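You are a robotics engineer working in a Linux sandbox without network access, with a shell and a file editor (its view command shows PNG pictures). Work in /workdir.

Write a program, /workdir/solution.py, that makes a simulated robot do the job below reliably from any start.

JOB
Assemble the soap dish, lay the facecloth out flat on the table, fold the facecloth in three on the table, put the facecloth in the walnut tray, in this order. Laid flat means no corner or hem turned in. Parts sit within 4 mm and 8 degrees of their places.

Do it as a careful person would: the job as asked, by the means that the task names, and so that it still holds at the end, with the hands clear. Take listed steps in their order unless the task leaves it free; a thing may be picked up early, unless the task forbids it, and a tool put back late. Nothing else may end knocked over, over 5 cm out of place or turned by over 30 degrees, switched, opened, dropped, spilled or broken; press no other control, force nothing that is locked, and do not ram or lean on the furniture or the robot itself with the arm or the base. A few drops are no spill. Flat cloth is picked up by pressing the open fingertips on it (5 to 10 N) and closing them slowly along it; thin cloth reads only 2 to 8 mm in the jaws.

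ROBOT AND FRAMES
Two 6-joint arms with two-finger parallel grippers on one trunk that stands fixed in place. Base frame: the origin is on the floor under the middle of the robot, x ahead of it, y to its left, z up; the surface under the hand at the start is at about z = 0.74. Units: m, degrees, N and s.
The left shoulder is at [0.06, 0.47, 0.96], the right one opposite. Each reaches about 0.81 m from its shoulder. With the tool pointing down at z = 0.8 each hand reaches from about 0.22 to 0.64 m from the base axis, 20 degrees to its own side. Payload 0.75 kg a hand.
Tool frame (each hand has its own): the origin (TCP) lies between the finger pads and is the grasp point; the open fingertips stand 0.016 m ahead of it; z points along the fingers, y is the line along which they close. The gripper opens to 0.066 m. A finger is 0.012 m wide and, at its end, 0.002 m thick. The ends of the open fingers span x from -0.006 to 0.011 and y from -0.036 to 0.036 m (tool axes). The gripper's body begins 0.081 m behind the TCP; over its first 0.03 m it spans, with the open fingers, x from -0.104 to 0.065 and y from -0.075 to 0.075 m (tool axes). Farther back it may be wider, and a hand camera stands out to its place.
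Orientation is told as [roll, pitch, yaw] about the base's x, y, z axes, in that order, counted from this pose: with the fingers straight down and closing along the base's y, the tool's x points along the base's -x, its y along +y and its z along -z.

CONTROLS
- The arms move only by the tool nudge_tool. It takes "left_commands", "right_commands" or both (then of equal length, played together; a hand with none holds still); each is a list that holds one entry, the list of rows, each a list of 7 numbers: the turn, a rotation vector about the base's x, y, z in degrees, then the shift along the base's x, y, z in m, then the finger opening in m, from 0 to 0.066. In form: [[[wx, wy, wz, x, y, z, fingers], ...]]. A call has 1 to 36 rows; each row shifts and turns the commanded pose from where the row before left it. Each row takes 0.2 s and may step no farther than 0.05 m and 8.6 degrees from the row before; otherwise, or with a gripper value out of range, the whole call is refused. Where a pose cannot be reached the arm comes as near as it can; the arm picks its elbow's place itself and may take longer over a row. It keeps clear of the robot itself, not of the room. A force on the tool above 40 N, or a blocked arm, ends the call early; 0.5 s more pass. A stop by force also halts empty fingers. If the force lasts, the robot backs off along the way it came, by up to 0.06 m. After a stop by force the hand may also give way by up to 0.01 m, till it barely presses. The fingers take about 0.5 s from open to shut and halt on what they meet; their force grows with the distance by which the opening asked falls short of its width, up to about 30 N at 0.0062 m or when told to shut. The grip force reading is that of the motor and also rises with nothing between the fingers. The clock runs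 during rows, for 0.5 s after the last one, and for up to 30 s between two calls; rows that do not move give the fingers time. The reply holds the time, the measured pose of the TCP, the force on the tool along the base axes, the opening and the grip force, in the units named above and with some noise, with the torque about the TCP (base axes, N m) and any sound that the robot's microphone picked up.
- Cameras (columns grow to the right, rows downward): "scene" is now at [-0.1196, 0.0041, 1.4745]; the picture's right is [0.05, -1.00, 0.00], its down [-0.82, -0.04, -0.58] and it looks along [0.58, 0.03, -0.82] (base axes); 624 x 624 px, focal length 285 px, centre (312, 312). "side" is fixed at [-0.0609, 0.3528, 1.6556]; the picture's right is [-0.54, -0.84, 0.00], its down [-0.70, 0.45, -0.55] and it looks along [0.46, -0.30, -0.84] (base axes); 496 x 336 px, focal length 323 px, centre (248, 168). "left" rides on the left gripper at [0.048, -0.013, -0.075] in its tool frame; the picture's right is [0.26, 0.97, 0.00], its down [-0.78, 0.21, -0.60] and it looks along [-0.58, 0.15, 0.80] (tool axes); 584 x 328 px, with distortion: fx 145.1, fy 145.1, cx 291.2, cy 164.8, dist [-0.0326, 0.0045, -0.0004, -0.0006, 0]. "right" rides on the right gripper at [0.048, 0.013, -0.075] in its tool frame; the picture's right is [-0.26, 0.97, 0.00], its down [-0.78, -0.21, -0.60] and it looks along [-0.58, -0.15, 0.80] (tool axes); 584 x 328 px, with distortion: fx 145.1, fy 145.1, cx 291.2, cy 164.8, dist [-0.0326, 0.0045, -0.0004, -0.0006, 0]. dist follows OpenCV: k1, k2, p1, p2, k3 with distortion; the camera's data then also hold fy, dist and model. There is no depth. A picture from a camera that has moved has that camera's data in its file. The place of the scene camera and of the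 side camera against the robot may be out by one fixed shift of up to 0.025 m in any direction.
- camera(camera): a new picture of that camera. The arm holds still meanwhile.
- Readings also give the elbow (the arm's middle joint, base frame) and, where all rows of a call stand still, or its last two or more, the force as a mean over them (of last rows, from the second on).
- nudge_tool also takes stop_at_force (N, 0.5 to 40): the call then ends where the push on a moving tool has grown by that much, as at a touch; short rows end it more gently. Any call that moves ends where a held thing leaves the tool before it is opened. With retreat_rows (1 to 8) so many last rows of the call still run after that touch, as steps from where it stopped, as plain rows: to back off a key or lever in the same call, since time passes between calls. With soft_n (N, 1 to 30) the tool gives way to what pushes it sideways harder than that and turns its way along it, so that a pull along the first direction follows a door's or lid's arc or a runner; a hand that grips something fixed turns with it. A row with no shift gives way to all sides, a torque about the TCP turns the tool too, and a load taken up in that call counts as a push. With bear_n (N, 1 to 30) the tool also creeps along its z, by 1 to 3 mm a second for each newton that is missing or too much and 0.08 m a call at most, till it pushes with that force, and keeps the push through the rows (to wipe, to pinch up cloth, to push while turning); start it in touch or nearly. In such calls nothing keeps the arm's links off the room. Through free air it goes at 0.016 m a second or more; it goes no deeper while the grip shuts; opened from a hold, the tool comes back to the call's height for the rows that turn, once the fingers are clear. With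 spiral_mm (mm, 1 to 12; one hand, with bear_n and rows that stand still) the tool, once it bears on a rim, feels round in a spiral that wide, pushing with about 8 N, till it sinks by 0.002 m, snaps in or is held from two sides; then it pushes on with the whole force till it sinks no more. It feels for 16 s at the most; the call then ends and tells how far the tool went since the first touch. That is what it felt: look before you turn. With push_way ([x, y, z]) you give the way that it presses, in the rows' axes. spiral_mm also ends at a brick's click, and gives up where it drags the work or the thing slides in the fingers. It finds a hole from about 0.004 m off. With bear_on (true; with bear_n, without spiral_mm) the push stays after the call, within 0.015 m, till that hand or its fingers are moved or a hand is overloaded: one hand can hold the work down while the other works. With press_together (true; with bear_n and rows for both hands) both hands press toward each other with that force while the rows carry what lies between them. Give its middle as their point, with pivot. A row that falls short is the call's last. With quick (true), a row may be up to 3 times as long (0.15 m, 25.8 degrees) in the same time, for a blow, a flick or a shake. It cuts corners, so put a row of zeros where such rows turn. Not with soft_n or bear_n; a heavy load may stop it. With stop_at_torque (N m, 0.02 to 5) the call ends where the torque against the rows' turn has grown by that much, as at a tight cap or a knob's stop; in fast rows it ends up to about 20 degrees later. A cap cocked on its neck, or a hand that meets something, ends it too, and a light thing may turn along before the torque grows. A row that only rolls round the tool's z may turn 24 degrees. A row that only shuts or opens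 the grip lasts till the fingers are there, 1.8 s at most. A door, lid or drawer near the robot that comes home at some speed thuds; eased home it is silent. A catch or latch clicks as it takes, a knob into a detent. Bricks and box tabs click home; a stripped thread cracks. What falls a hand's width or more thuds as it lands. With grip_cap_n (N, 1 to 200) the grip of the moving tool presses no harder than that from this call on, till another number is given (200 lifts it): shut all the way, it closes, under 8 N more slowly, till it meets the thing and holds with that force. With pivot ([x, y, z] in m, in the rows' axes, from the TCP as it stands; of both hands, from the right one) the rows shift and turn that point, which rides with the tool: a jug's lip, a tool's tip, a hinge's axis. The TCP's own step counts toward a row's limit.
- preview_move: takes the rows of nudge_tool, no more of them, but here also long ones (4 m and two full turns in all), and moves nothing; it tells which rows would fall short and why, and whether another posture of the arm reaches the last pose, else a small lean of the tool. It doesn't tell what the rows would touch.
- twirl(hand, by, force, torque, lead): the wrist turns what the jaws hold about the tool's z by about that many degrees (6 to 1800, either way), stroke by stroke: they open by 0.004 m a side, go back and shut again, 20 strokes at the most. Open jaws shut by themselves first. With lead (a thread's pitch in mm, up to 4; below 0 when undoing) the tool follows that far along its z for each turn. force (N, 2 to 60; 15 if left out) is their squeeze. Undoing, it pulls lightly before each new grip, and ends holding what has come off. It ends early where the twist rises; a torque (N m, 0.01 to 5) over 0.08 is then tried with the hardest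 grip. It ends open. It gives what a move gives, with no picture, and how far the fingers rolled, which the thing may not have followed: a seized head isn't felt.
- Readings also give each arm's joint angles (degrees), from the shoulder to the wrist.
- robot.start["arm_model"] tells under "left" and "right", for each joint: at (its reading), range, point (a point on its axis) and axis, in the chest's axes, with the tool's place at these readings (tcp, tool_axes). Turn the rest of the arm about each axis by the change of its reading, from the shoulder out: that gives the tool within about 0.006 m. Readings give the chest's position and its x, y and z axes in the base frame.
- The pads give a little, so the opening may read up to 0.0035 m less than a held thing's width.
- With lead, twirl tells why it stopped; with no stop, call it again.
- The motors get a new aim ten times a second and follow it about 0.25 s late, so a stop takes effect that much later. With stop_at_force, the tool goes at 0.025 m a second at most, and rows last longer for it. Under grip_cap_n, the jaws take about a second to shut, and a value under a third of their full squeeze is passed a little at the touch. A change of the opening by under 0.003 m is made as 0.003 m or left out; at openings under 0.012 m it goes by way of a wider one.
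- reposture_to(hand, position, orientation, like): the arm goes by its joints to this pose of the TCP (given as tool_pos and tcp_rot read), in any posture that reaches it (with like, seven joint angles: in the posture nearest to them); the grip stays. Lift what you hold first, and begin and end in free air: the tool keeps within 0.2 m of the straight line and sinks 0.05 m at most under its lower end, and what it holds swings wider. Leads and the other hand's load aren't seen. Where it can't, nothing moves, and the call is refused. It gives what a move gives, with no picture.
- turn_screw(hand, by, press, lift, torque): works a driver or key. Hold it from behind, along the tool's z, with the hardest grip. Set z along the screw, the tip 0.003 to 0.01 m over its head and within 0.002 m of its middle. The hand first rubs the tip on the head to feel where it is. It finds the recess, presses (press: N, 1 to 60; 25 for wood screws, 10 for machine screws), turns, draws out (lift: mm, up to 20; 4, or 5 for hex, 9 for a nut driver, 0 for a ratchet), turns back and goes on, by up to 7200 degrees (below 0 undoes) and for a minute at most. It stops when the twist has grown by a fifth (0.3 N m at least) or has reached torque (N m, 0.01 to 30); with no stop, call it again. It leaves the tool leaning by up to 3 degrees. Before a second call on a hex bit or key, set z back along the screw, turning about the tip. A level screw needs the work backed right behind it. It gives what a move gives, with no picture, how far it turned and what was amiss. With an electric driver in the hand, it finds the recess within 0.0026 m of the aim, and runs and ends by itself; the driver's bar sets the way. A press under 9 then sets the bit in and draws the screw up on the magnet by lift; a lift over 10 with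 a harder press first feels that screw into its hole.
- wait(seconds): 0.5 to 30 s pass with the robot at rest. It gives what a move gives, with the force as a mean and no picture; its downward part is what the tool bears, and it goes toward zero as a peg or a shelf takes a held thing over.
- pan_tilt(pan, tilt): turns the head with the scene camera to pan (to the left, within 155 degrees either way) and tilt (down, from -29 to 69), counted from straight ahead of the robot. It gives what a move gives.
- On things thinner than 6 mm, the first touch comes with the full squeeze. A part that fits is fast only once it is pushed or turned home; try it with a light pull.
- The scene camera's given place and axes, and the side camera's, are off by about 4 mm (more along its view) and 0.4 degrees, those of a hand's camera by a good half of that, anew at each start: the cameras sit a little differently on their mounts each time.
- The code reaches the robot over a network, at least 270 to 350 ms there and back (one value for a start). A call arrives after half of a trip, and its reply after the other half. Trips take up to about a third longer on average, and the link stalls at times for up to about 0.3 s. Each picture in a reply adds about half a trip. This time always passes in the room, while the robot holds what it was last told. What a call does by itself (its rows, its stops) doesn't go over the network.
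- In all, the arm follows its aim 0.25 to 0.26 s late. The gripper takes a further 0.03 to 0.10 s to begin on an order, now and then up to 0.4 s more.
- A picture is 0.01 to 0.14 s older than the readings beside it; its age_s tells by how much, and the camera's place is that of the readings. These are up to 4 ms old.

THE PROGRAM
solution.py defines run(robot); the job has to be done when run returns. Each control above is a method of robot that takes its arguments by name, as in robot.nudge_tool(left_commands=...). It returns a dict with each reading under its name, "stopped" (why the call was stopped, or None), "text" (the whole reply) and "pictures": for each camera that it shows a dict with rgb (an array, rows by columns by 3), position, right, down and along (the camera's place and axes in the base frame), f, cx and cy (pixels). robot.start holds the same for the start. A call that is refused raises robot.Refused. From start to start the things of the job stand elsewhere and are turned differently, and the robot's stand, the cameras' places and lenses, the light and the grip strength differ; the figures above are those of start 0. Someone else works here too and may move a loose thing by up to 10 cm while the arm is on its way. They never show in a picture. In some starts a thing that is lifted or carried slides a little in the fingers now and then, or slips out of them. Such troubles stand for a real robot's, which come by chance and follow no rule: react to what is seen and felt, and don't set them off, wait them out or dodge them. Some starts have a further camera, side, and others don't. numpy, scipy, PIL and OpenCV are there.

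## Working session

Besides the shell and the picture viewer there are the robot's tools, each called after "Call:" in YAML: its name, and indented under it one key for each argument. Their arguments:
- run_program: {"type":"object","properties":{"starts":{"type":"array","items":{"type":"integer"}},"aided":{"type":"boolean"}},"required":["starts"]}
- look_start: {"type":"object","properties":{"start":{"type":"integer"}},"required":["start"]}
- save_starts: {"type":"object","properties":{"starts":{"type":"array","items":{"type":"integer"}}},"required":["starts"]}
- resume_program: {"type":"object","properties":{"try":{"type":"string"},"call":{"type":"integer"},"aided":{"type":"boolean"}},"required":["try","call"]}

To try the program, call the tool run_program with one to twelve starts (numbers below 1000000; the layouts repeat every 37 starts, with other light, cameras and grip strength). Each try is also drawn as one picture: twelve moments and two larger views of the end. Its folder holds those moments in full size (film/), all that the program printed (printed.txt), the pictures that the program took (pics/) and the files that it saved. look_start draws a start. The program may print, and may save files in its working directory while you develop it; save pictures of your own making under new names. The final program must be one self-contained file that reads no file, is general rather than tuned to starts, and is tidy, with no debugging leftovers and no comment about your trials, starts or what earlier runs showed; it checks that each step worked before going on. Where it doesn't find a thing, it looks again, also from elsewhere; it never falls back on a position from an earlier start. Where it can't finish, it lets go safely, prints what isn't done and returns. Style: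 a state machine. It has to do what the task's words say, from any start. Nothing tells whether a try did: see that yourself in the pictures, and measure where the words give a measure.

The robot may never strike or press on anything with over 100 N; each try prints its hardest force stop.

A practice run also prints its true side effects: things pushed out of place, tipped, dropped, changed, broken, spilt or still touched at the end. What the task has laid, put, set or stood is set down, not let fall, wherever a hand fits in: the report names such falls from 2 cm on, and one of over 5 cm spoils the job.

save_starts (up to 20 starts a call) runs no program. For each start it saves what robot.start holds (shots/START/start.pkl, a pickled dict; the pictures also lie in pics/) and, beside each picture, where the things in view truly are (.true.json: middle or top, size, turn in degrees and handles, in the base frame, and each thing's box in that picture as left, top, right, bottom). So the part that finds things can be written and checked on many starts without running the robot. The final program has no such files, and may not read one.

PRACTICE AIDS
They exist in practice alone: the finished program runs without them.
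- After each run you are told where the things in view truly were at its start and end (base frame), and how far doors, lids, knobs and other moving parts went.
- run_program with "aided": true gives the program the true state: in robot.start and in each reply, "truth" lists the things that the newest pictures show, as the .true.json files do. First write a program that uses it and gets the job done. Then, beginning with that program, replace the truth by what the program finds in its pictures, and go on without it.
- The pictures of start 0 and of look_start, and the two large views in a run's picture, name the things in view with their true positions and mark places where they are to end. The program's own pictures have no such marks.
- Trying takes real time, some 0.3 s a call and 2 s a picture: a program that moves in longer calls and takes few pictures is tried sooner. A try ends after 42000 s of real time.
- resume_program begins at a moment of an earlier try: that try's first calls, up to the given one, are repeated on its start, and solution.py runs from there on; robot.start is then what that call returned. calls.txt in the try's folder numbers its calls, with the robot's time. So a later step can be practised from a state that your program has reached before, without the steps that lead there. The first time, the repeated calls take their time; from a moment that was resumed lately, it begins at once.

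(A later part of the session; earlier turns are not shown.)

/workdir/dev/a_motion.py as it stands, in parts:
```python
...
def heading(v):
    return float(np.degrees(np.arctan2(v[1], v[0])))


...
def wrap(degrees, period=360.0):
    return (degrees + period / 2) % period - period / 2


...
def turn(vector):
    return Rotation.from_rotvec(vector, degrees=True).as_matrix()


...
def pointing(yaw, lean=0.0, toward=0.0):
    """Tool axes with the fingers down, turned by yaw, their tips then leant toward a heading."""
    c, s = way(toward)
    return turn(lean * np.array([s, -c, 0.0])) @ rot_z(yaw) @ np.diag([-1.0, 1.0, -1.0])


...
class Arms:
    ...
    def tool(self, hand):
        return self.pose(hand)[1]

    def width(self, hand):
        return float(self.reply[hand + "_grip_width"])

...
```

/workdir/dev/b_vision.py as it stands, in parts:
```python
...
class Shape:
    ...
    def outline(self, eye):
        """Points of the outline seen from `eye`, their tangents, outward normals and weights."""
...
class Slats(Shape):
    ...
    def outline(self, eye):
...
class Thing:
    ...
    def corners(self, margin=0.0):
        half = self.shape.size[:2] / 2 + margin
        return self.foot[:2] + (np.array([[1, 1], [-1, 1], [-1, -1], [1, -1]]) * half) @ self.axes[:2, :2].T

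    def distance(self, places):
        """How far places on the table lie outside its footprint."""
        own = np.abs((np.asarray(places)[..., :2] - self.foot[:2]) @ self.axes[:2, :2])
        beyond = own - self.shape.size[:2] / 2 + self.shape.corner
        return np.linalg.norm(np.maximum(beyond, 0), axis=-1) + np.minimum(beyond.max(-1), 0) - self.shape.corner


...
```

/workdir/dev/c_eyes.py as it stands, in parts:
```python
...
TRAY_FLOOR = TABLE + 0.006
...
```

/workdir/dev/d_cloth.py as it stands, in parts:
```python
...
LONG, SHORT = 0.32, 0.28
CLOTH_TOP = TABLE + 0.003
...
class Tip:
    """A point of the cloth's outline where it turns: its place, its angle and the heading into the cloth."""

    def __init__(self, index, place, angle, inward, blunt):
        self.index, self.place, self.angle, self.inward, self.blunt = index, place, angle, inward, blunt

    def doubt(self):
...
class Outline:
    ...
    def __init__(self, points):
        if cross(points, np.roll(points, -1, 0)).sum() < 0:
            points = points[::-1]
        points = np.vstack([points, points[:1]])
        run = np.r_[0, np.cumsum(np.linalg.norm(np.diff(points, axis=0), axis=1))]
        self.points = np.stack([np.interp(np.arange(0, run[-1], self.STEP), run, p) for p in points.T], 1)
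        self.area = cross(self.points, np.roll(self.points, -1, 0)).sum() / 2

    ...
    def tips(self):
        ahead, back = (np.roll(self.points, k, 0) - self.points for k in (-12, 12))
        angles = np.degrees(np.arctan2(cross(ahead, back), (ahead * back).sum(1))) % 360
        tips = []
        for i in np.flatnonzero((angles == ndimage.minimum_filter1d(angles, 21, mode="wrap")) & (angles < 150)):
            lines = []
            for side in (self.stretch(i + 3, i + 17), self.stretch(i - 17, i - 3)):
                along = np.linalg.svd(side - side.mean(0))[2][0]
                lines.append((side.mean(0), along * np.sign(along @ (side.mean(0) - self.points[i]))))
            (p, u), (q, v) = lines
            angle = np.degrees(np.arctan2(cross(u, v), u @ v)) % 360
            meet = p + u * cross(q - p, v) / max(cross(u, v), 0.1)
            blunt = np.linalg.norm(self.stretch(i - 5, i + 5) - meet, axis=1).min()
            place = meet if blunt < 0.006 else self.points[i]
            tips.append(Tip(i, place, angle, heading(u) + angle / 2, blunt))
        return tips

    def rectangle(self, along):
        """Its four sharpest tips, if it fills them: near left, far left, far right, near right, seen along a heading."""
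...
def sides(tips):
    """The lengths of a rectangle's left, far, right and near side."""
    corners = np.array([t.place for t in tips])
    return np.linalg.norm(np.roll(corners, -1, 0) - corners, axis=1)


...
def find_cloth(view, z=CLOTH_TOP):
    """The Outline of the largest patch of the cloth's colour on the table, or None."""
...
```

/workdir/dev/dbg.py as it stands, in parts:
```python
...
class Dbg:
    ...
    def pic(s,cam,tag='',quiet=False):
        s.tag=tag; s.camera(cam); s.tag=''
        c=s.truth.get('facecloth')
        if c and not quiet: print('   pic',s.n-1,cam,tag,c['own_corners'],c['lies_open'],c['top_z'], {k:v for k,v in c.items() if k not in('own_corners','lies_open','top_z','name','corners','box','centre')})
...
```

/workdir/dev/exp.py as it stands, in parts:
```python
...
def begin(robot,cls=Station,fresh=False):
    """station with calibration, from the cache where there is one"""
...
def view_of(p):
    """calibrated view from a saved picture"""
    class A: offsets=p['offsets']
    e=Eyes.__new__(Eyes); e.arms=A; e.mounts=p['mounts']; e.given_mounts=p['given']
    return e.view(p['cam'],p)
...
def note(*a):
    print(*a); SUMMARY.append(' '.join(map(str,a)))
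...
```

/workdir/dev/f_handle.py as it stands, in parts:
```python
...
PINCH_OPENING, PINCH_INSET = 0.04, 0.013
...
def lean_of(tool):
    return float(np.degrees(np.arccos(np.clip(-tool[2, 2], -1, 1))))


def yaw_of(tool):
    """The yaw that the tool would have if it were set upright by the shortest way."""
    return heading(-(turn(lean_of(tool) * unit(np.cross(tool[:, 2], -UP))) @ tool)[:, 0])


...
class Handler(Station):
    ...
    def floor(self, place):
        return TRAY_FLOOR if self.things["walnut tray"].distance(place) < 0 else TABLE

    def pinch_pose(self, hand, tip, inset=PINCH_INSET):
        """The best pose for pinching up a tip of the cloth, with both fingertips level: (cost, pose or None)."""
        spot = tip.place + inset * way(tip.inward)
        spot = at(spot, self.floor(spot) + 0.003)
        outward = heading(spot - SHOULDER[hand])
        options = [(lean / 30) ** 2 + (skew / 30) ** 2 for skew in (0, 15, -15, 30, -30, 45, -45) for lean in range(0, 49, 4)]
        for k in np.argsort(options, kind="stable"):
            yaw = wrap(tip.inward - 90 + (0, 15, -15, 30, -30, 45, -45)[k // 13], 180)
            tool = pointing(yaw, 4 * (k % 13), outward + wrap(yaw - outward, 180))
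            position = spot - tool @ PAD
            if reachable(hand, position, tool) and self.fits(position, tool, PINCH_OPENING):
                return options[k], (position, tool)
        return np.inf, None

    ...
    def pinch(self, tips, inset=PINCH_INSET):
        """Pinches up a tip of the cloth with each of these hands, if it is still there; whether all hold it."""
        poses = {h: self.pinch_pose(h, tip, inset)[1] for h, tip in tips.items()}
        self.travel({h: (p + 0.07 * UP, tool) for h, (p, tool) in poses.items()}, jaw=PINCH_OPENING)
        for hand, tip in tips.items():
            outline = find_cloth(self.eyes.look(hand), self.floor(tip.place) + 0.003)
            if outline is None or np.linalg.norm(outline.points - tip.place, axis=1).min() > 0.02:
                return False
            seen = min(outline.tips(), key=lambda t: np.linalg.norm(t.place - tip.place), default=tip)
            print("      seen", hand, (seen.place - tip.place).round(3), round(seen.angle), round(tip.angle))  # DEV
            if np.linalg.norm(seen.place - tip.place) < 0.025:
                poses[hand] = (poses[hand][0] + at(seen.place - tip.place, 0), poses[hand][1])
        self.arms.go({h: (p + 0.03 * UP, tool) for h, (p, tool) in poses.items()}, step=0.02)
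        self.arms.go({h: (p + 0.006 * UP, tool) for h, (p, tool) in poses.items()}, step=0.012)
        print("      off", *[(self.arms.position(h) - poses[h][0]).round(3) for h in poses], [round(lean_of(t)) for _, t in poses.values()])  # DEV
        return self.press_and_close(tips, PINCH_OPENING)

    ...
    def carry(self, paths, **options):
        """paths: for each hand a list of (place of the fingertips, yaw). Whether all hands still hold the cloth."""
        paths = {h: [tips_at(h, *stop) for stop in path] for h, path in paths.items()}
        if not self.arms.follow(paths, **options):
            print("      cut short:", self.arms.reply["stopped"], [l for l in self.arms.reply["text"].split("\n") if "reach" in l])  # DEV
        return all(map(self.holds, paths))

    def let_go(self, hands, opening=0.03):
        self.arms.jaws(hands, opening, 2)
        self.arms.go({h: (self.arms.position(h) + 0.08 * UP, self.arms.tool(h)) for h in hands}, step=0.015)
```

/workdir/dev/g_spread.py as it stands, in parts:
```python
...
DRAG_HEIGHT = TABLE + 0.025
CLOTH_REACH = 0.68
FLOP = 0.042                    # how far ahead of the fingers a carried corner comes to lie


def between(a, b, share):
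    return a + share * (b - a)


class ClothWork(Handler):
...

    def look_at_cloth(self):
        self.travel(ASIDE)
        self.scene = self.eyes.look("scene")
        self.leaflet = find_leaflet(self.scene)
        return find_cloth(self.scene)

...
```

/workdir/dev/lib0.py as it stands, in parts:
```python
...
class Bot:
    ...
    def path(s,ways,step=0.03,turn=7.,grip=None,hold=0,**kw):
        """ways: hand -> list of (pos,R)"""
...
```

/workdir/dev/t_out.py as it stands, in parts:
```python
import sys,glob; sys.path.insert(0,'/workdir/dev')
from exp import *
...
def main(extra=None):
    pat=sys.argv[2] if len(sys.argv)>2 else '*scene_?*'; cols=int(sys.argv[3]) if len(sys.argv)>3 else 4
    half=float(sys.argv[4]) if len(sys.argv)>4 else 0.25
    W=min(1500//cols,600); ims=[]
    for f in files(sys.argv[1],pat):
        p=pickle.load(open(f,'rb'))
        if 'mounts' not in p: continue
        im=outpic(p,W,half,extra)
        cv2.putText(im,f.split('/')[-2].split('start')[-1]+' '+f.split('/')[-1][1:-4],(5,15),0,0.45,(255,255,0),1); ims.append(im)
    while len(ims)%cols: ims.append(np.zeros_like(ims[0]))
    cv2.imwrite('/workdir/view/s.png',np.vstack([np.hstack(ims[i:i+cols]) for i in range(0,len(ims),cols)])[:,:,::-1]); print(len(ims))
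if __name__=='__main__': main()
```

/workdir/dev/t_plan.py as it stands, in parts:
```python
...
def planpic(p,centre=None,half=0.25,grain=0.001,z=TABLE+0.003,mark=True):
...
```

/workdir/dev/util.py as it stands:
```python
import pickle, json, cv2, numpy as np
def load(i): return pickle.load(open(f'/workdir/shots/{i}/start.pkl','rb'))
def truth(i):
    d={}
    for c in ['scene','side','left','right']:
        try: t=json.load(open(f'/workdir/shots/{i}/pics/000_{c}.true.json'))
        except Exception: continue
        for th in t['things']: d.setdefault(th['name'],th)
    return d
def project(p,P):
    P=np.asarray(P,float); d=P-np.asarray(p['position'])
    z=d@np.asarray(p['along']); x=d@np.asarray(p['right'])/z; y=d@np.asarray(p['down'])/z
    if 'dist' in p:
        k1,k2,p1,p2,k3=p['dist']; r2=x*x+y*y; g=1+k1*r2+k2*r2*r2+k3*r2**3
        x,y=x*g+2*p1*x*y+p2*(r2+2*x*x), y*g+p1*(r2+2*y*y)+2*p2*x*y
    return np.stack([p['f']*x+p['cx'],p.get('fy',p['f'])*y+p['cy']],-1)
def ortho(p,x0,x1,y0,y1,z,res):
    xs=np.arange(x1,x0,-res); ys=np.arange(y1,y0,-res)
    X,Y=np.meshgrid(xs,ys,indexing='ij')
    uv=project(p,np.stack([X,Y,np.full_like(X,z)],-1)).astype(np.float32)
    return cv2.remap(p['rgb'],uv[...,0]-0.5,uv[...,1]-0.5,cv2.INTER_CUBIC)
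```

Call:
run_program:
  starts: [0,1,2,4,6,8]
  aided: true

```text
start 0: the program ran to its end; ended at 160 s after 52 calls; force stops 0; side effects: none; picture: runs/031_start0/film.png
truly, at the start (base frame, m): china soap dish middle [0.283, 0.198, 0.755], turned -1.0 degrees; bamboo soap rack middle [0.284, 0.298, 0.756], turned -1.0 degrees; pink rose soap middle [0.285, 0.386, 0.758], turned -1.0 degrees; facecloth middle [0.536, 0.316, 0.757], its own corners [[0.64, 0.279, 0.753], [0.553, 0.354, 0.742], [0.555, 0.388, 0.756], [0.485, 0.198, 0.743]], 35% lying open; table top [0.588, -0.128, 0.74], turned 90.0 degrees; walnut tray top [0.416, -0.32, 0.746], turned 74.0 degrees; grey soap tray middle [0.284, 0.286, 0.746], turned -91.0 degrees; walnut tray middle [0.416, -0.32, 0.753], turned -106.0 degrees
truly, at the end (base frame, m): china soap dish middle [0.283, 0.198, 0.755], turned -1.0 degrees; bamboo soap rack middle [0.284, 0.298, 0.756], turned -1.0 degrees; pink rose soap middle [0.285, 0.386, 0.758], turned -1.0 degrees; facecloth middle [0.416, -0.023, 0.75], its own corners [[0.474, -0.158, 0.75], [0.446, 0.111, 0.763], [0.361, 0.111, 0.766], [0.385, -0.159, 0.768]], 35% lying open; table top [0.588, -0.128, 0.74], turned 90.0 degrees; walnut tray top [0.416, -0.32, 0.746], turned 74.0 degrees
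  look 0 0.35 0.79 area 0.36 None t 5.5
   drag (pair inf) left [0.488 0.203] [ 0.284 -0.139]
  look 2 0.87 0.767 area 0.86 ([0.24, 0.268, 0.323, 0.284], [np.float64(2.8), np.float64(0.0), np.float64(0.0), np.float64(0.3)]) t 45.9
   spread 0.8 [0.557 0.173] [ 0.599 -0.092]
  look 5 0.99 0.754 area 0.99 ([0.327, 0.278, 0.325, 0.262], [np.float64(0.2), np.float64(0.0), np.float64(0.1), np.float64(0.5)]) t 83.7
  f1 True 0.68 0.757 [0.205 0.276 0.218 0.282] [-0.137, -0.118, -0.023, -0.014]
  f2 True 0.35 0.772 [0.116 0.283 0.114 0.282] [-0.211, -0.199, -0.123, -0.115]

start 1: the program ran to its end; ended at 150 s after 52 calls; force stops 0; side effects: none; picture: runs/031_start1/film.png
truly, at the start (base frame, m): china soap dish middle [0.271, 0.165, 0.755], turned 0.0 degrees; bamboo soap rack middle [0.271, 0.265, 0.756], turned 0.0 degrees; pink rose soap middle [0.27, 0.353, 0.758], turned 0.0 degrees; facecloth middle [0.524, 0.217, 0.757], its own corners [[0.64, 0.216, 0.746], [0.529, 0.264, 0.743], [0.527, 0.277, 0.759], [0.442, 0.08, 0.743]], 35% lying open; table top [0.588, -0.178, 0.74], turned 90.0 degrees; walnut tray top [0.386, -0.408, 0.746], turned 92.0 degrees; grey soap tray middle [0.271, 0.253, 0.746], turned -90.0 degrees
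truly, at the end (base frame, m): china soap dish middle [0.271, 0.165, 0.755], turned 0.0 degrees; bamboo soap rack middle [0.271, 0.265, 0.756], turned 0.0 degrees; pink rose soap middle [0.27, 0.353, 0.758], turned 0.0 degrees; facecloth middle [0.439, -0.059, 0.75], its own corners [[0.408, -0.203, 0.762], [0.35, 0.06, 0.756], [0.452, 0.083, 0.749], [0.506, -0.181, 0.764]], 37% lying open; table top [0.588, -0.178, 0.74], turned 90.0 degrees; walnut tray top [0.386, -0.408, 0.746], turned 92.0 degrees; walnut tray middle [0.386, -0.408, 0.753], turned -88.0 degrees
  look 0 0.35 0.792 area 0.38 None t 5.2
   drag (pair inf) left [0.438 0.081] [0.287 0.036]
  look 2 0.68 0.781 area 0.66 ([0.285, 0.131, 0.313, 0.259], [np.float64(0.0), np.float64(0.3), np.float64(0.0), np.float64(0.1)]) t 33.6
   spread 1.6 [0.347 0.277] [0.282 0.026]
  look 5 0.99 0.749 area 0.99 ([0.324, 0.275, 0.319, 0.272], [np.float64(0.3), np.float64(0.0), np.float64(0.1), np.float64(0.0)]) t 71.8
  f1 True 0.69 0.759 [0.224 0.273 0.209 0.278] [-0.133, -0.12, -0.007, 0.0]
  f2 True 0.37 0.77 [0.118 0.289 0.12  0.28 ] [-0.222, -0.217, -0.118, -0.117]

start 2: the program ran to its end; ended at 152 s after 52 calls; force stops 0; side effects: none; picture: runs/031_start2/film.png
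truly, at the start (base frame, m): china soap dish middle [0.286, 0.238, 0.755], turned 2.0 degrees; bamboo soap rack middle [0.3, 0.353, 0.756], turned -173.0 degrees; pink rose soap middle [0.28, 0.426, 0.758], turned 2.0 degrees; facecloth middle [0.541, 0.34, 0.758], its own corners [[0.65, 0.362, 0.763], [0.539, 0.389, 0.743], [0.528, 0.413, 0.768], [0.479, 0.19, 0.743]], 36% lying open; table top [0.588, -0.129, 0.74], turned 90.0 degrees; walnut tray top [0.387, -0.327, 0.746], turned 83.0 degrees; grey soap tray middle [0.283, 0.326, 0.746], turned -88.0 degrees; walnut tray middle [0.387, -0.327, 0.753], turned -97.0 degrees
truly, at the end (base frame, m): china soap dish middle [0.286, 0.238, 0.755], turned 2.0 degrees; bamboo soap rack middle [0.3, 0.353, 0.756], turned -173.0 degrees; pink rose soap middle [0.28, 0.426, 0.758], turned 2.0 degrees; facecloth middle [0.432, 0.003, 0.75], its own corners [[0.386, -0.136, 0.761], [0.38, 0.136, 0.766], [0.478, 0.137, 0.751], [0.475, -0.134, 0.758]], 35% lying open; table top [0.588, -0.129, 0.74], turned 90.0 degrees; walnut tray top [0.387, -0.327, 0.746], turned 83.0 degrees
  look 0 0.36 0.797 area 0.39 None t 5.5
   drag (pair inf) left [0.471 0.189] [ 0.284 -0.119]
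  look 2 0.92 0.77 area 0.94 ([0.318, 0.229, 0.322, 0.274], [np.float64(0.1), np.float64(1.2), np.float64(0.2), np.float64(0.9)]) t 41.8
   spread 1.2 [0.271 0.138] [ 0.286 -0.136]
  look 5 1.0 0.748 area 1.02 ([0.327, 0.278, 0.327, 0.275], [np.float64(0.1), np.float64(0.1), np.float64(0.2), np.float64(0.1)]) t 79.3
  f1 True 0.68 0.759 [0.216 0.276 0.217 0.284] [-0.12, -0.119, -0.008, -0.006]
  f2 True 0.35 0.766 [0.113 0.284 0.122 0.282] [-0.202, -0.196, -0.107, -0.104]

start 4: the program ran to its end; ended at 173 s after 52 calls; force stops 0; side effects: none; picture: runs/031_start4/film.png
truly, at the start (base frame, m): china soap dish middle [0.298, 0.232, 0.755], turned -4.0 degrees; bamboo soap rack middle [0.305, 0.331, 0.756], turned -4.0 degrees; pink rose soap middle [0.311, 0.419, 0.758], turned -4.0 degrees; facecloth middle [0.539, 0.309, 0.757], its own corners [[0.655, 0.307, 0.746], [0.544, 0.357, 0.743], [0.537, 0.38, 0.762], [0.458, 0.172, 0.744]], 36% lying open; table top [0.588, -0.129, 0.74], turned 90.0 degrees; walnut tray top [0.412, -0.357, 0.746], turned 89.0 degrees; grey soap tray middle [0.304, 0.319, 0.746], turned -94.0 degrees; walnut tray middle [0.412, -0.357, 0.753], turned -91.0 degrees
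truly, at the end (base frame, m): china soap dish middle [0.298, 0.232, 0.755], turned -4.0 degrees; bamboo soap rack middle [0.305, 0.331, 0.756], turned -4.0 degrees; pink rose soap middle [0.311, 0.419, 0.758], turned -4.0 degrees; facecloth middle [0.394, -0.012, 0.75], its own corners [[0.436, -0.145, 0.748], [0.438, 0.121, 0.763], [0.347, 0.121, 0.755], [0.347, -0.149, 0.758]], 35% lying open; table top [0.588, -0.129, 0.74], turned 90.0 degrees; walnut tray top [0.412, -0.357, 0.746], turned 89.0 degrees
  look 0 0.36 0.792 area 0.39 None t 5.5
   drag (pair inf) left [0.466 0.169] [ 0.284 -0.134]
  look 2 0.87 0.766 area 0.87 ([0.235, 0.272, 0.323, 0.27], [np.float64(3.6), np.float64(0.0), np.float64(0.0), np.float64(0.1)]) t 55.3
   spread 0.7 [0.553 0.176] [ 0.593 -0.093]
  look 5 1.0 0.75 area 1.02 ([0.325, 0.277, 0.333, 0.273], [np.float64(0.2), np.float64(0.0), np.float64(0.0), np.float64(0.0)]) t 105.7
  f1 True 0.67 0.758 [0.206 0.275 0.211 0.285] [-0.125, -0.121, -0.019, -0.017]
  f2 True 0.35 0.77 [0.119 0.285 0.115 0.28 ] [-0.213, -0.203, -0.122, -0.114]

start 6: the program ran to its end; ended at 279 s after 91 calls; force stops 0; side effects: none; picture: runs/031_start6/film.png
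truly, at the start (base frame, m): china soap dish middle [0.294, 0.104, 0.755], turned -7.0 degrees; bamboo soap rack middle [0.307, 0.203, 0.756], turned -7.0 degrees; pink rose soap middle [0.296, 0.29, 0.758], turned 129.0 degrees; facecloth middle [0.548, 0.168, 0.758], its own corners [[0.664, 0.18, 0.746], [0.544, 0.222, 0.743], [0.546, 0.239, 0.763], [0.504, 0.015, 0.743]], 34% lying open; table top [0.588, -0.229, 0.74], turned 90.0 degrees; walnut tray top [0.411, -0.438, 0.746], turned 76.0 degrees; grey soap tray middle [0.305, 0.192, 0.746], turned -97.0 degrees; walnut tray middle [0.411, -0.438, 0.753], turned -104.0 degrees
truly, at the end (base frame, m): china soap dish middle [0.294, 0.104, 0.755], turned -7.0 degrees; bamboo soap rack middle [0.307, 0.203, 0.756], turned -7.0 degrees; pink rose soap middle [0.296, 0.29, 0.758], turned 129.0 degrees; facecloth middle [0.446, -0.116, 0.749], its own corners [[0.417, -0.261, 0.761], [0.383, 0.008, 0.768], [0.478, 0.025, 0.753], [0.504, -0.247, 0.748]], 35% lying open; table top [0.588, -0.229, 0.74], turned 90.0 degrees; walnut tray top [0.411, -0.438, 0.746], turned 76.0 degrees; walnut tray middle [0.411, -0.438, 0.753], turned -104.0 degrees
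  look 0 0.34 0.799 area 0.37 None t 4.9
   drag (pair 6.5) right [0.501 0.012] [ 0.312 -0.258]
  look 2 0.86 0.77 area 0.88 ([0.326, 0.19, 0.326, 0.279], [np.float64(0.0), np.float64(0.6), np.float64(0.0), np.float64(0.1)]) t 38.5
   spread 0.4 [ 0.235 -0.   ] [ 0.293 -0.273]
  look 5 1.0 0.751 area 1.04 ([0.332, 0.28, 0.325, 0.278], [np.float64(0.0), np.float64(0.0), np.float64(0.0), np.float64(0.4)]) t 79.7
   spread 3.5 [ 0.266 -0.011] [ 0.286 -0.289]
  look 8 1.0 0.75 area 1.03 ([0.33, 0.279, 0.328, 0.278], [np.float64(0.3), np.float64(0.0), np.float64(0.0), np.float64(0.2)]) t 122.4
   spread 3.6 [0.263 0.002] [ 0.282 -0.276]
  look 11 1.0 0.752 area 1.04 ([0.332, 0.28, 0.327, 0.279], [np.float64(0.2), np.float64(0.0), np.float64(0.0), np.float64(0.1)]) t 163.5
   spread 3.4 [ 0.265 -0.002] [ 0.294 -0.28 ]
  look 14 1.0 0.753 area 1.02 ([0.327, 0.28, 0.326, 0.276], [np.float64(0.2), np.float64(0.0), np.float64(0.0), np.float64(0.6)]) t 204.3
  f1 True 0.68 0.756 [0.22  0.28  0.214 0.285] [-0.124, -0.116, -0.011, -0.009]
  f2 True 0.35 0.77 [0.112 0.285 0.125 0.278] [-0.21, -0.195, -0.114, -0.107]

start 8: the program ran to its end; ended at 307 s after 100 calls; force stops 0; side effects: none; picture: runs/031_start8/film.png
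truly, at the start (base frame, m): china soap dish middle [0.255, 0.154, 0.755], turned -5.0 degrees; bamboo soap rack middle [0.263, 0.254, 0.756], turned -5.0 degrees; pink rose soap middle [0.27, 0.342, 0.758], turned -5.0 degrees; facecloth middle [0.506, 0.29, 0.757], its own corners [[0.621, 0.295, 0.744], [0.508, 0.332, 0.743], [0.512, 0.355, 0.762], [0.431, 0.147, 0.743]], 35% lying open; table top [0.538, -0.178, 0.74], turned 90.0 degrees; walnut tray top [0.395, -0.378, 0.746], turned 88.0 degrees; grey soap tray middle [0.262, 0.242, 0.746], turned -95.0 degrees; walnut tray middle [0.395, -0.378, 0.753], turned -92.0 degrees
truly, at the end (base frame, m): china soap dish middle [0.255, 0.154, 0.755], turned -5.0 degrees; bamboo soap rack middle [0.263, 0.254, 0.756], turned -5.0 degrees; pink rose soap middle [0.27, 0.342, 0.758], turned -5.0 degrees; facecloth middle [0.437, -0.085, 0.749], its own corners [[0.423, -0.224, 0.77], [0.35, 0.033, 0.767], [0.437, 0.051, 0.751], [0.513, -0.2, 0.758]], 36% lying open; table top [0.538, -0.178, 0.74], turned 90.0 degrees; walnut tray top [0.395, -0.378, 0.746], turned 88.0 degrees; walnut tray middle [0.395, -0.378, 0.753], turned -92.0 degrees
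  look 0 0.35 0.794 area 0.38 None t 5.0
   drag (pair inf) left [0.436 0.143] [0.287 0.021]
  look 2 0.77 0.78 area 0.76 ([0.252, 0.183, 0.322, 0.294], [np.float64(2.6), np.float64(0.1), np.float64(0.0), np.float64(0.1)]) t 42.5
   drag (pair 5.3) left [0.594 0.092] [ 0.422 -0.103]
  look 4 0.78 0.775 area 0.78 None t 73.1
   drag (pair inf) right [ 0.439 -0.103] [ 0.324 -0.214]
  look 6 0.77 0.771 area 0.78 None t 100.2
   spread 0.8 [0.446 0.166] [ 0.533 -0.074]
  look 9 1.0 0.753 area 1.01 ([0.279, 0.328, 0.275, 0.32], [np.float64(0.0), np.float64(0.0), np.float64(0.1), np.float64(0.5)]) t 145.4
   spread 2.3 [0.504 0.097] [ 0.571 -0.225]
  look 12 0.9 0.757 area 0.93 ([0.263, 0.337, 0.248, 0.326], [np.float64(0.0), np.float64(0.1), np.float64(0.4), np.float64(0.1)]) t 189.5
   spread 2.2 [0.484 0.118] [0.231 0.047]
  look 15 0.97 0.753 area 0.97 ([0.323, 0.276, 0.318, 0.259], [np.float64(0.0), np.float64(0.0), np.float64(0.0), np.float64(0.1)]) t 231.4
  f1 True 0.71 0.757 [0.227 0.276 0.211 0.281] [-0.142, -0.136, -0.015, -0.005]
  f2 True 0.36 0.77 [0.115 0.29  0.107 0.282] [-0.216, -0.215, -0.127, -0.122]
```

```bash
cd /workdir; cat > /tmp/b.py <<'E'
import sys,glob; sys.path.insert(0,'/workdir/dev')
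from t_out import *
ims=[]
cols=[]
for d in sorted(glob.glob('/workdir/runs/%s_*'%sys.argv[1])):
    fs=sorted(glob.glob(d+'/p*scene*.pkl'))[-3:]
    col=[]
    for f in fs:
        p=pickle.load(open(f,'rb')); v=view_of(p); o=find_cloth(v)
        im=planpic(p,o.points.mean(0),0.2,0.4/330)[:330,:330].copy()
        cv2.putText(im,f.split('/')[-2].split('start')[-1]+' '+f.split('/')[-1][1:-4],(5,15),0,0.45,(255,255,0),1); col.append(im)
    cols.append(np.vstack(col))
cv2.imwrite('/workdir/view/s.png',np.hstack(cols)[:,:,::-1])
E
python3 /tmp/b.py 031
```

```text
(no output)
```

View /workdir/view/s.png

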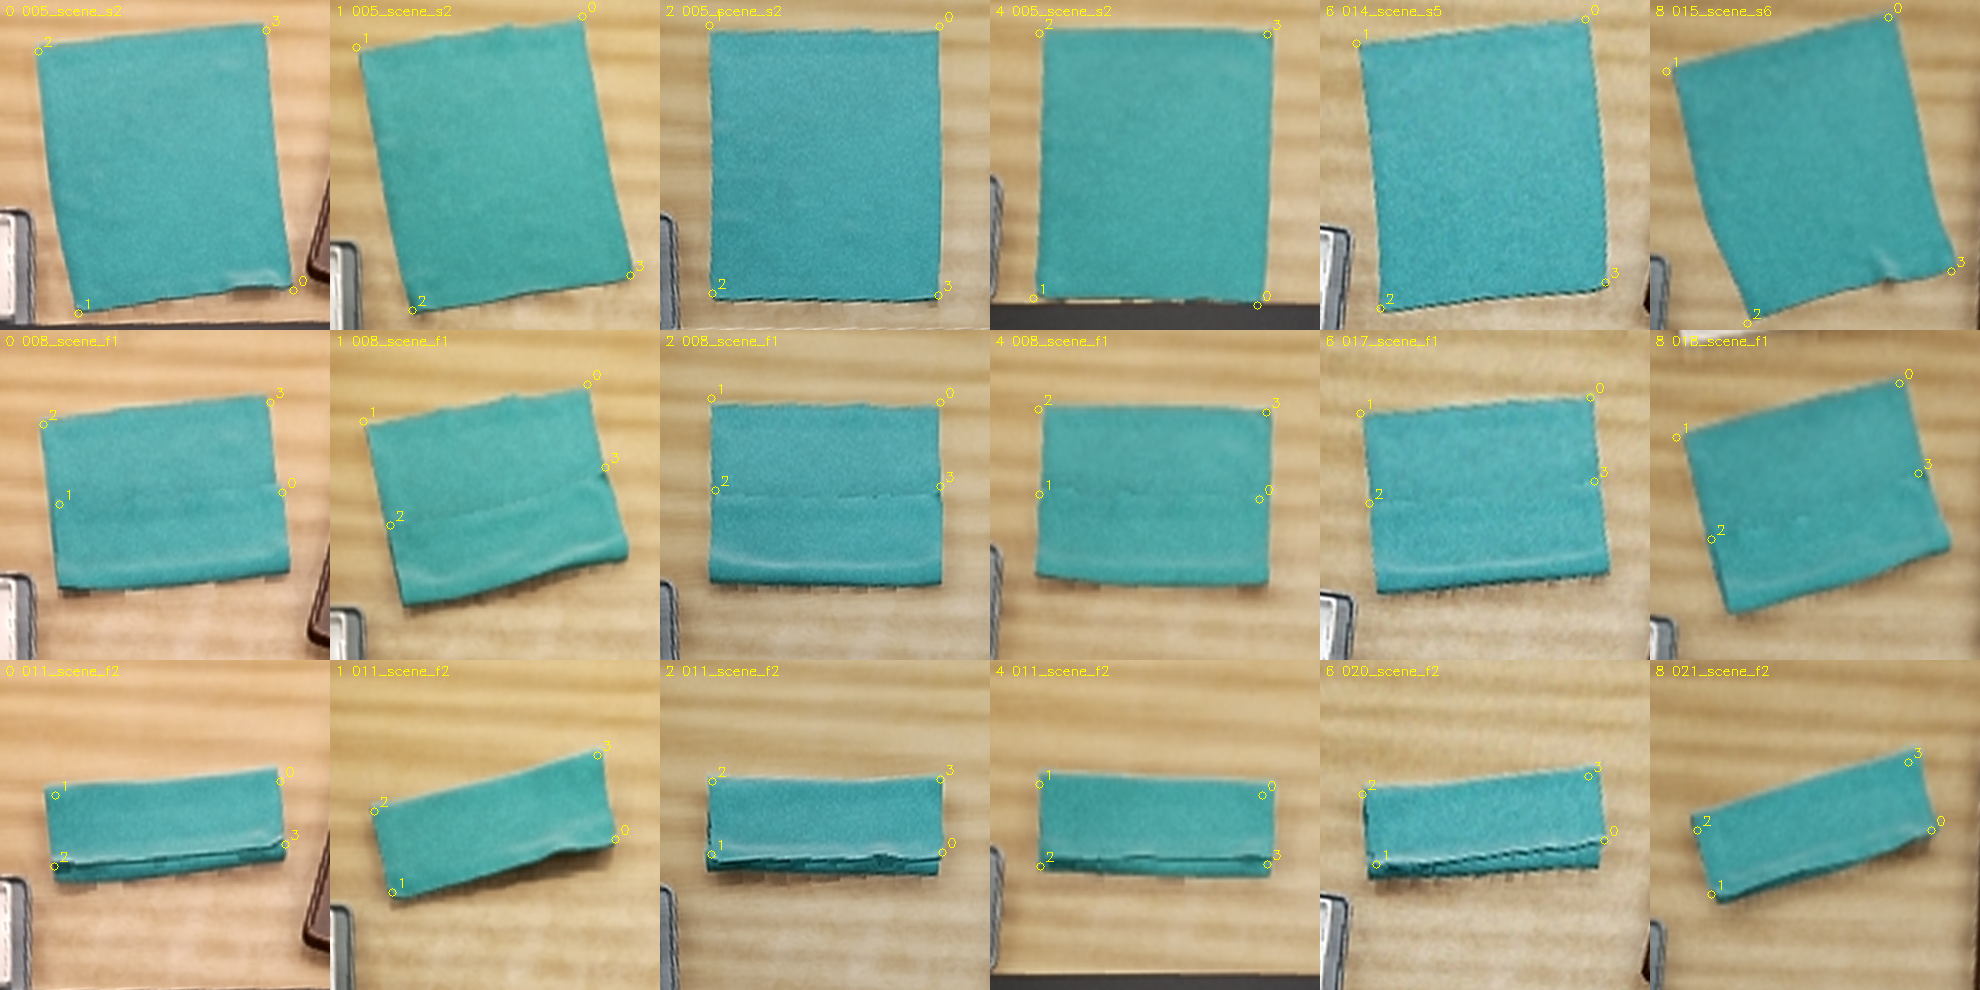

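```bash
cd /workdir; for s in 0 1 2 4 6 8; do tail -2 runs/031_start$s/calls.txt | cut -c1-100; done; cat runs/031_start0/log.txt | cut -c1-150; sed -n 1,200p dev/t_plan.py | head -30
```

```text
51 159.2 s nudge_tool
52 159.5 s camera
51 149.5 s nudge_tool
52 149.9 s camera
51 151.5 s nudge_tool
52 151.8 s camera
51 172.3 s nudge_tool
52 172.6 s camera
90 278.4 s nudge_tool
91 278.6 s camera
99 306.8 s nudge_tool
100 307.1 s camera
  look 0 0.35 0.79 area 0.36 None t 5.5
   drag (pair inf) left [0.488 0.203] [ 0.284 -0.139]
      seen left [ 0.002 -0.   ] 93 92
      off [ 0.001 -0.     0.009] [0]
      held [0.0056]
  look 2 0.87 0.767 area 0.86 ([0.24, 0.268, 0.323, 0.284], [np.float64(2.8), np.float64(0.0), np.float64(0.0), np.float64(0.3)]) t 45.9
   spread 0.8 [0.557 0.173] [ 0.599 -0.092]
      seen left [0.001 0.002] 89 94
      seen right [-0.001  0.   ] 90 90
      off [0.    0.001 0.007] [0.001 0.002 0.014] [4, 28]
      held [0.0046, 0.0046]
      laid at [0.283 0.1   0.769] [ 0.296 -0.146  0.769]
  look 5 0.99 0.754 area 0.99 ([0.327, 0.278, 0.325, 0.262], [np.float64(0.2), np.float64(0.0), np.float64(0.1), np.float64(0.5)]) t 83.7
      seen left [-0.001  0.002] 96 98
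      seen right [-0.003 -0.001] 83 83
      off [-0.001 -0.     0.006] [-0.     0.     0.004] [4, 0]
      held [0.0063, 0.0046]
      off [ 0.001 -0.003  0.002] [-0.     0.001 -0.   ]
  f1 True 0.68 0.757 [0.205 0.276 0.218 0.282] [-0.137, -0.118, -0.023, -0.014]
      seen left [0.002 0.001] 92 94
      seen right [-0.001  0.   ] 96 96
      off [ 0.002 -0.002  0.01 ] [0.001 0.    0.01 ] [8, 16]
      held [0.005, 0.005]
      off [-0.001 -0.003  0.004] [-0.001  0.004  0.006]
  f2 True 0.35 0.772 [0.116 0.283 0.114 0.282] [-0.211, -0.199, -0.123, -0.115]
import sys,glob; sys.path.insert(0,'/workdir/dev')
from exp import *
def planpic(p,centre=None,half=0.25,grain=0.001,z=TABLE+0.003,mark=True):
    v=view_of(p); c=p['truth'].get('facecloth')
    if centre is None: centre=np.array(c['own_corners']).mean(0)
    plan=Plan(centre,half,grain); px=plan.pixels(v,z)
    im=np.clip(cv2.remap(v.rgb,px[...,0].astype(np.float32),px[...,1].astype(np.float32),cv2.INTER_CUBIC),0,255).astype(np.uint8)
    im=np.ascontiguousarray(im[::-1,::-1]); n=len(im)-1
    if c and mark:
        for i,q in enumerate(c['own_corners']):
            w=v.on_level(v.pixels(np.array(q)),z)[0]; r,k=n-plan.cells(w)
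            cv2.circle(im,(int(k),int(r)),4,(255,255,0),1); cv2.putText(im,str(i),(int(k)+5,int(r)-5),0,0.45,(255,255,0),1)
    return im
if __name__=='__main__':
    run=sys.argv[1]; pat=sys.argv[2] if len(sys.argv)>2 else '*'; cols=int(sys.argv[3]) if len(sys.argv)>3 else 4
    half=float(sys.argv[4]) if len(sys.argv)>4 else 0.25
    if run=='last': run=sorted(glob.glob('/workdir/runs/*'))[-1].split('/')[-1][:3]
    ds=[d for r in run.split(',') for d in sorted(glob.glob(f'/workdir/runs/{r}' + ('' if '_' in r else '*')))]
    fs=[f for d in ds for f in sorted({f for q in pat.split(',') for f in glob.glob(f'{d}/p{q}.pkl')})]
    W=min(1500//cols,700); ims=[]
    for f in fs:
        p=pickle.load(open(f,'rb'))
        if 'mounts' not in p: continue
        im=planpic(p,half=half,grain=2*half/W)[:W,:W].copy()
        im=cv2.copyMakeBorder(im,0,W-im.shape[0],0,W-im.shape[1],0)
        cv2.putText(im,f.split('/')[-2].split('start')[-1]+' '+f.split('/')[-1][1:-4],(5,15),0,0.45,(255,255,0),1); ims.append(im)
    while len(ims)%cols: ims.append(np.zeros_like(ims[0]))
    cv2.imwrite('/workdir/view/s.png',np.vstack([np.hstack(ims[i:i+cols]) for i in range(0,len(ims),cols)])[:,:,::-1]); print(len(fs))
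```

```bash
cd /workdir; python3 - <<'E'
p='dev/d_cloth.py'; s=open(p).read()
s=s.replace('''    def __init__(self, index, place, angle, inward, blunt):
        self.index, self.place, self.angle, self.inward, self.blunt = index, place, angle, inward, blunt
''','''    def __init__(self, place, angle, inward, blunt=0.0, thickness=0.0):
        self.place, self.angle, self.inward, self.blunt, self.thickness = place, angle, inward, blunt, thickness
''')
s=s.replace("Tip(i, place, angle,","Tip(place, angle,")
open(p,'w').write(s)
p='dev/f_handle.py'; s=open(p).read()
s=s.replace('''        """The best pose for pinching up a tip of the cloth, with both fingertips level: (cost, pose or None)."""
        spot = tip.place + inset * way(tip.inward)
        spot = at(spot, self.floor(spot) + 0.003)
''','''        """The best pose for pinching up a tip, one finger on the cloth and one beside it: (cost, pose or None)."""
        spot = tip.place + inset * way(tip.inward)
        spot = at(spot, self.floor(spot) + 0.003 + tip.thickness / 2)
        slant = turn(np.degrees(np.arcsin(tip.thickness / PINCH_OPENING)) * at(way(tip.inward - 90), 0))
''')
s=s.replace("tool = pointing(yaw, 4 * (k % 13), outward + wrap(yaw - outward, 180))","tool = slant @ pointing(yaw, 4 * (k % 13), outward + wrap(yaw - outward, 180))")
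s=s.replace('''self.floor(tip.place) + 0.003)
            if outline''','''self.floor(tip.place) + 0.003 + tip.thickness)
            if outline''')
s=s.replace('''            seen = min(outline.tips(), key=lambda t: np.linalg.norm(t.place - tip.place), default=tip)
            print("      seen", hand, (seen.place - tip.place).round(3), round(seen.angle), round(tip.angle))  # DEV
            if np.linalg.norm(seen.place - tip.place) < 0.025:
                poses[hand] = (poses[hand][0] + at(seen.place - tip.place, 0), poses[hand][1])
''','''            alike = outline.points if tip.thickness else [t.place for t in outline.tips()]
            seen = min(alike, key=lambda place: np.linalg.norm(place - tip.place), default=tip.place)
            print("      seen", hand, (seen - tip.place).round(3))  # DEV
            if np.linalg.norm(seen - tip.place) < 0.025:
                poses[hand] = (poses[hand][0] + at(seen - tip.place, 0), poses[hand][1])
''')
open(p,'w').write(s)
p='dev/g_spread.py'; s=open(p).read()
s=s.replace('''    def look_at_cloth(self):''','''    def look_at_cloth(self, z=CLOTH_TOP):''').replace("return find_cloth(self.scene)","return find_cloth(self.scene, z)")
s+='''
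    def stow(self, strip):
        """Takes the folded cloth by its right end, lets it hang and lays it along the walnut tray."""
        tail, head = (between(strip[i].place, strip[j].place, 0.5) for i, j in ((0, 1), (2, 3)))
        held = self.pinch({"right": Tip(head, 180, heading(tail - head), thickness=STRIP_THICKNESS)}, STRIP_INSET)
        if held:
            start, yaw = self.tips("right"), yaw_of(self.arms.tool("right"))
            hang = SHORT - 0.025
            rise = [(at(start, TABLE + 0.05), yaw), (at(between(start[:2], tail, 0.75), TABLE + 0.9 * hang), yaw),
                    (at(between(start[:2], tail, 0.75), TABLE + hang + 0.06), yaw)]
            held = self.carry({"right": rise}, step=0.02)
            self.dev("hang")  # DEV
            tray = self.things["walnut tray"]
            along = way(tray.yaw)
            yaw += wrap(tray.yaw - heading(head - tail))
            place = lambda x, z: (at(tray.foot[:2] + x * along, TRAY_FLOOR + z), yaw)
            self.carry({"right": [place(-0.125, hang + 0.05)]}, step=0.02, twist=5.0)
            self.dev("over")  # DEV
            self.carry({"right": [place(-0.125, hang - 0.005), place(0.06, 0.06), place(0.115, 0.02)]}, step=0.015)
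            self.dev("laid")  # DEV
        self.let_go(["right"])
        return held
'''
s=s.replace("CLOTH_REACH = 0.68\n","CLOTH_REACH = 0.68\nSTRIP_THICKNESS, STRIP_INSET = 0.012, 0.008\n")
open(p,'w').write(s)
E
grep -n "index" dev/[a-h]_*.py | head
cat > solution.py <<'E'
import sys; sys.path.insert(0,'/workdir/dev')
from exp import *
@quiet
def run(robot):
    d,s=begin(robot,ClothWork)
    def dev(tag):
        d.pic('scene',tag); d.pic('right',tag,True); note(tag,s.arms.width('right'),s.tips('right'),lean_of(s.arms.tool('right')),d.truth['facecloth']['own_corners'])
    s.dev=dev
    d.tag='strip'; o=s.look_at_cloth(TABLE+0.012); r=o.rectangle(0); d.tag=''
    note(sides(r)); s.stow(r)
    d.tag='end'; o=s.look_at_cloth(TRAY_FLOOR+0.012); d.tag=''; t=s.things['walnut tray']
    note(d.truth['facecloth']['lies_open'],((d.corners()-t.foot)@t.axes).round(3).tolist(),t.distance(o.points).max())
E
```

```text
dev/b_vision.py:272:    x, y = np.meshgrid(*[np.arange(-h, h + 1) * grain for h in half], indexing="ij")
dev/b_vision.py:296:            cell = np.unravel_index(np.argmax(likeness), likeness.shape)
dev/b_vision.py:319:        cell = np.array(np.unravel_index(np.argmax(likeness), likeness.shape))
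dev/c_eyes.py:110:        self.shares = [(views.index(v), n[:4], round(s, 2)) for (v, n, _), s in zip(seen, shares)]  # DEV
dev/h_dish.py:28:        later = PARTS[PARTS.index(name) + 1:]
```

Call:
resume_program:
  try: "031_start0"
  call: 51
  aided: true

```text
start 0: the program ran to its end; ended at 206 s after 21 calls; force stops 0; side effects: none; picture: runs/032_start0/film.png
truly, at the start (base frame, m): china soap dish middle [0.283, 0.198, 0.755], turned -1.0 degrees; bamboo soap rack middle [0.284, 0.298, 0.756], turned -1.0 degrees; pink rose soap middle [0.285, 0.386, 0.758], turned -1.0 degrees; facecloth middle [0.536, 0.316, 0.757], its own corners [[0.64, 0.279, 0.753], [0.553, 0.354, 0.742], [0.555, 0.388, 0.756], [0.485, 0.198, 0.743]], 35% lying open; table top [0.588, -0.128, 0.74], turned 90.0 degrees; walnut tray top [0.416, -0.32, 0.746], turned 74.0 degrees; grey soap tray middle [0.284, 0.286, 0.746], turned -91.0 degrees; walnut tray middle [0.416, -0.32, 0.753], turned -106.0 degrees
truly, at the end (base frame, m): china soap dish middle [0.283, 0.198, 0.755], turned -1.0 degrees; bamboo soap rack middle [0.284, 0.298, 0.756], turned -1.0 degrees; pink rose soap middle [0.285, 0.386, 0.758], turned -1.0 degrees; facecloth middle [0.412, -0.322, 0.758], its own corners [[0.548, -0.32, 0.757], [0.288, -0.257, 0.761], [0.26, -0.343, 0.762], [0.522, -0.403, 0.777]], 34% lying open; table top [0.588, -0.128, 0.74], turned 90.0 degrees; walnut tray top [0.416, -0.32, 0.746], turned 74.0 degrees
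[0.115 0.28  0.113 0.278]
hang 0.0063 [0.43  0.063 1.055] 36.07275470001965 [[0.456, 0.037, 1.075], [0.479, 0.104, 0.816], [0.404, 0.1, 0.805], [0.377, 0.057, 1.067]]
over 0.0063 [ 0.305 -0.286  1.066] 2.199786649567932 [[0.316, -0.254, 1.079], [0.26, -0.265, 0.815], [0.241, -0.35, 0.82], [0.269, -0.327, 1.089]]
laid 0.0063 [ 0.528 -0.347  0.762] 1.0245144596764792 [[0.539, -0.318, 0.77], [0.288, -0.257, 0.762], [0.26, -0.343, 0.762], [0.515, -0.395, 0.784]]
0.34 [[0.118, 0.03, 0.017], [-0.149, 0.022, 0.021], [-0.153, -0.069, 0.022], [0.115, -0.057, 0.037]] -0.017854933903050735
```

```bash
cd /workdir; python3 dev/sheet.py last '*' 4; cat runs/032_start0/log.txt | grep -E 'seen|off|held|cut'
```

```text
['/workdir/runs/032_start0'] 9
      seen right [ 0.001 -0.002]
      off [-0.     0.002  0.006] [17]
      held [0.0069]
```

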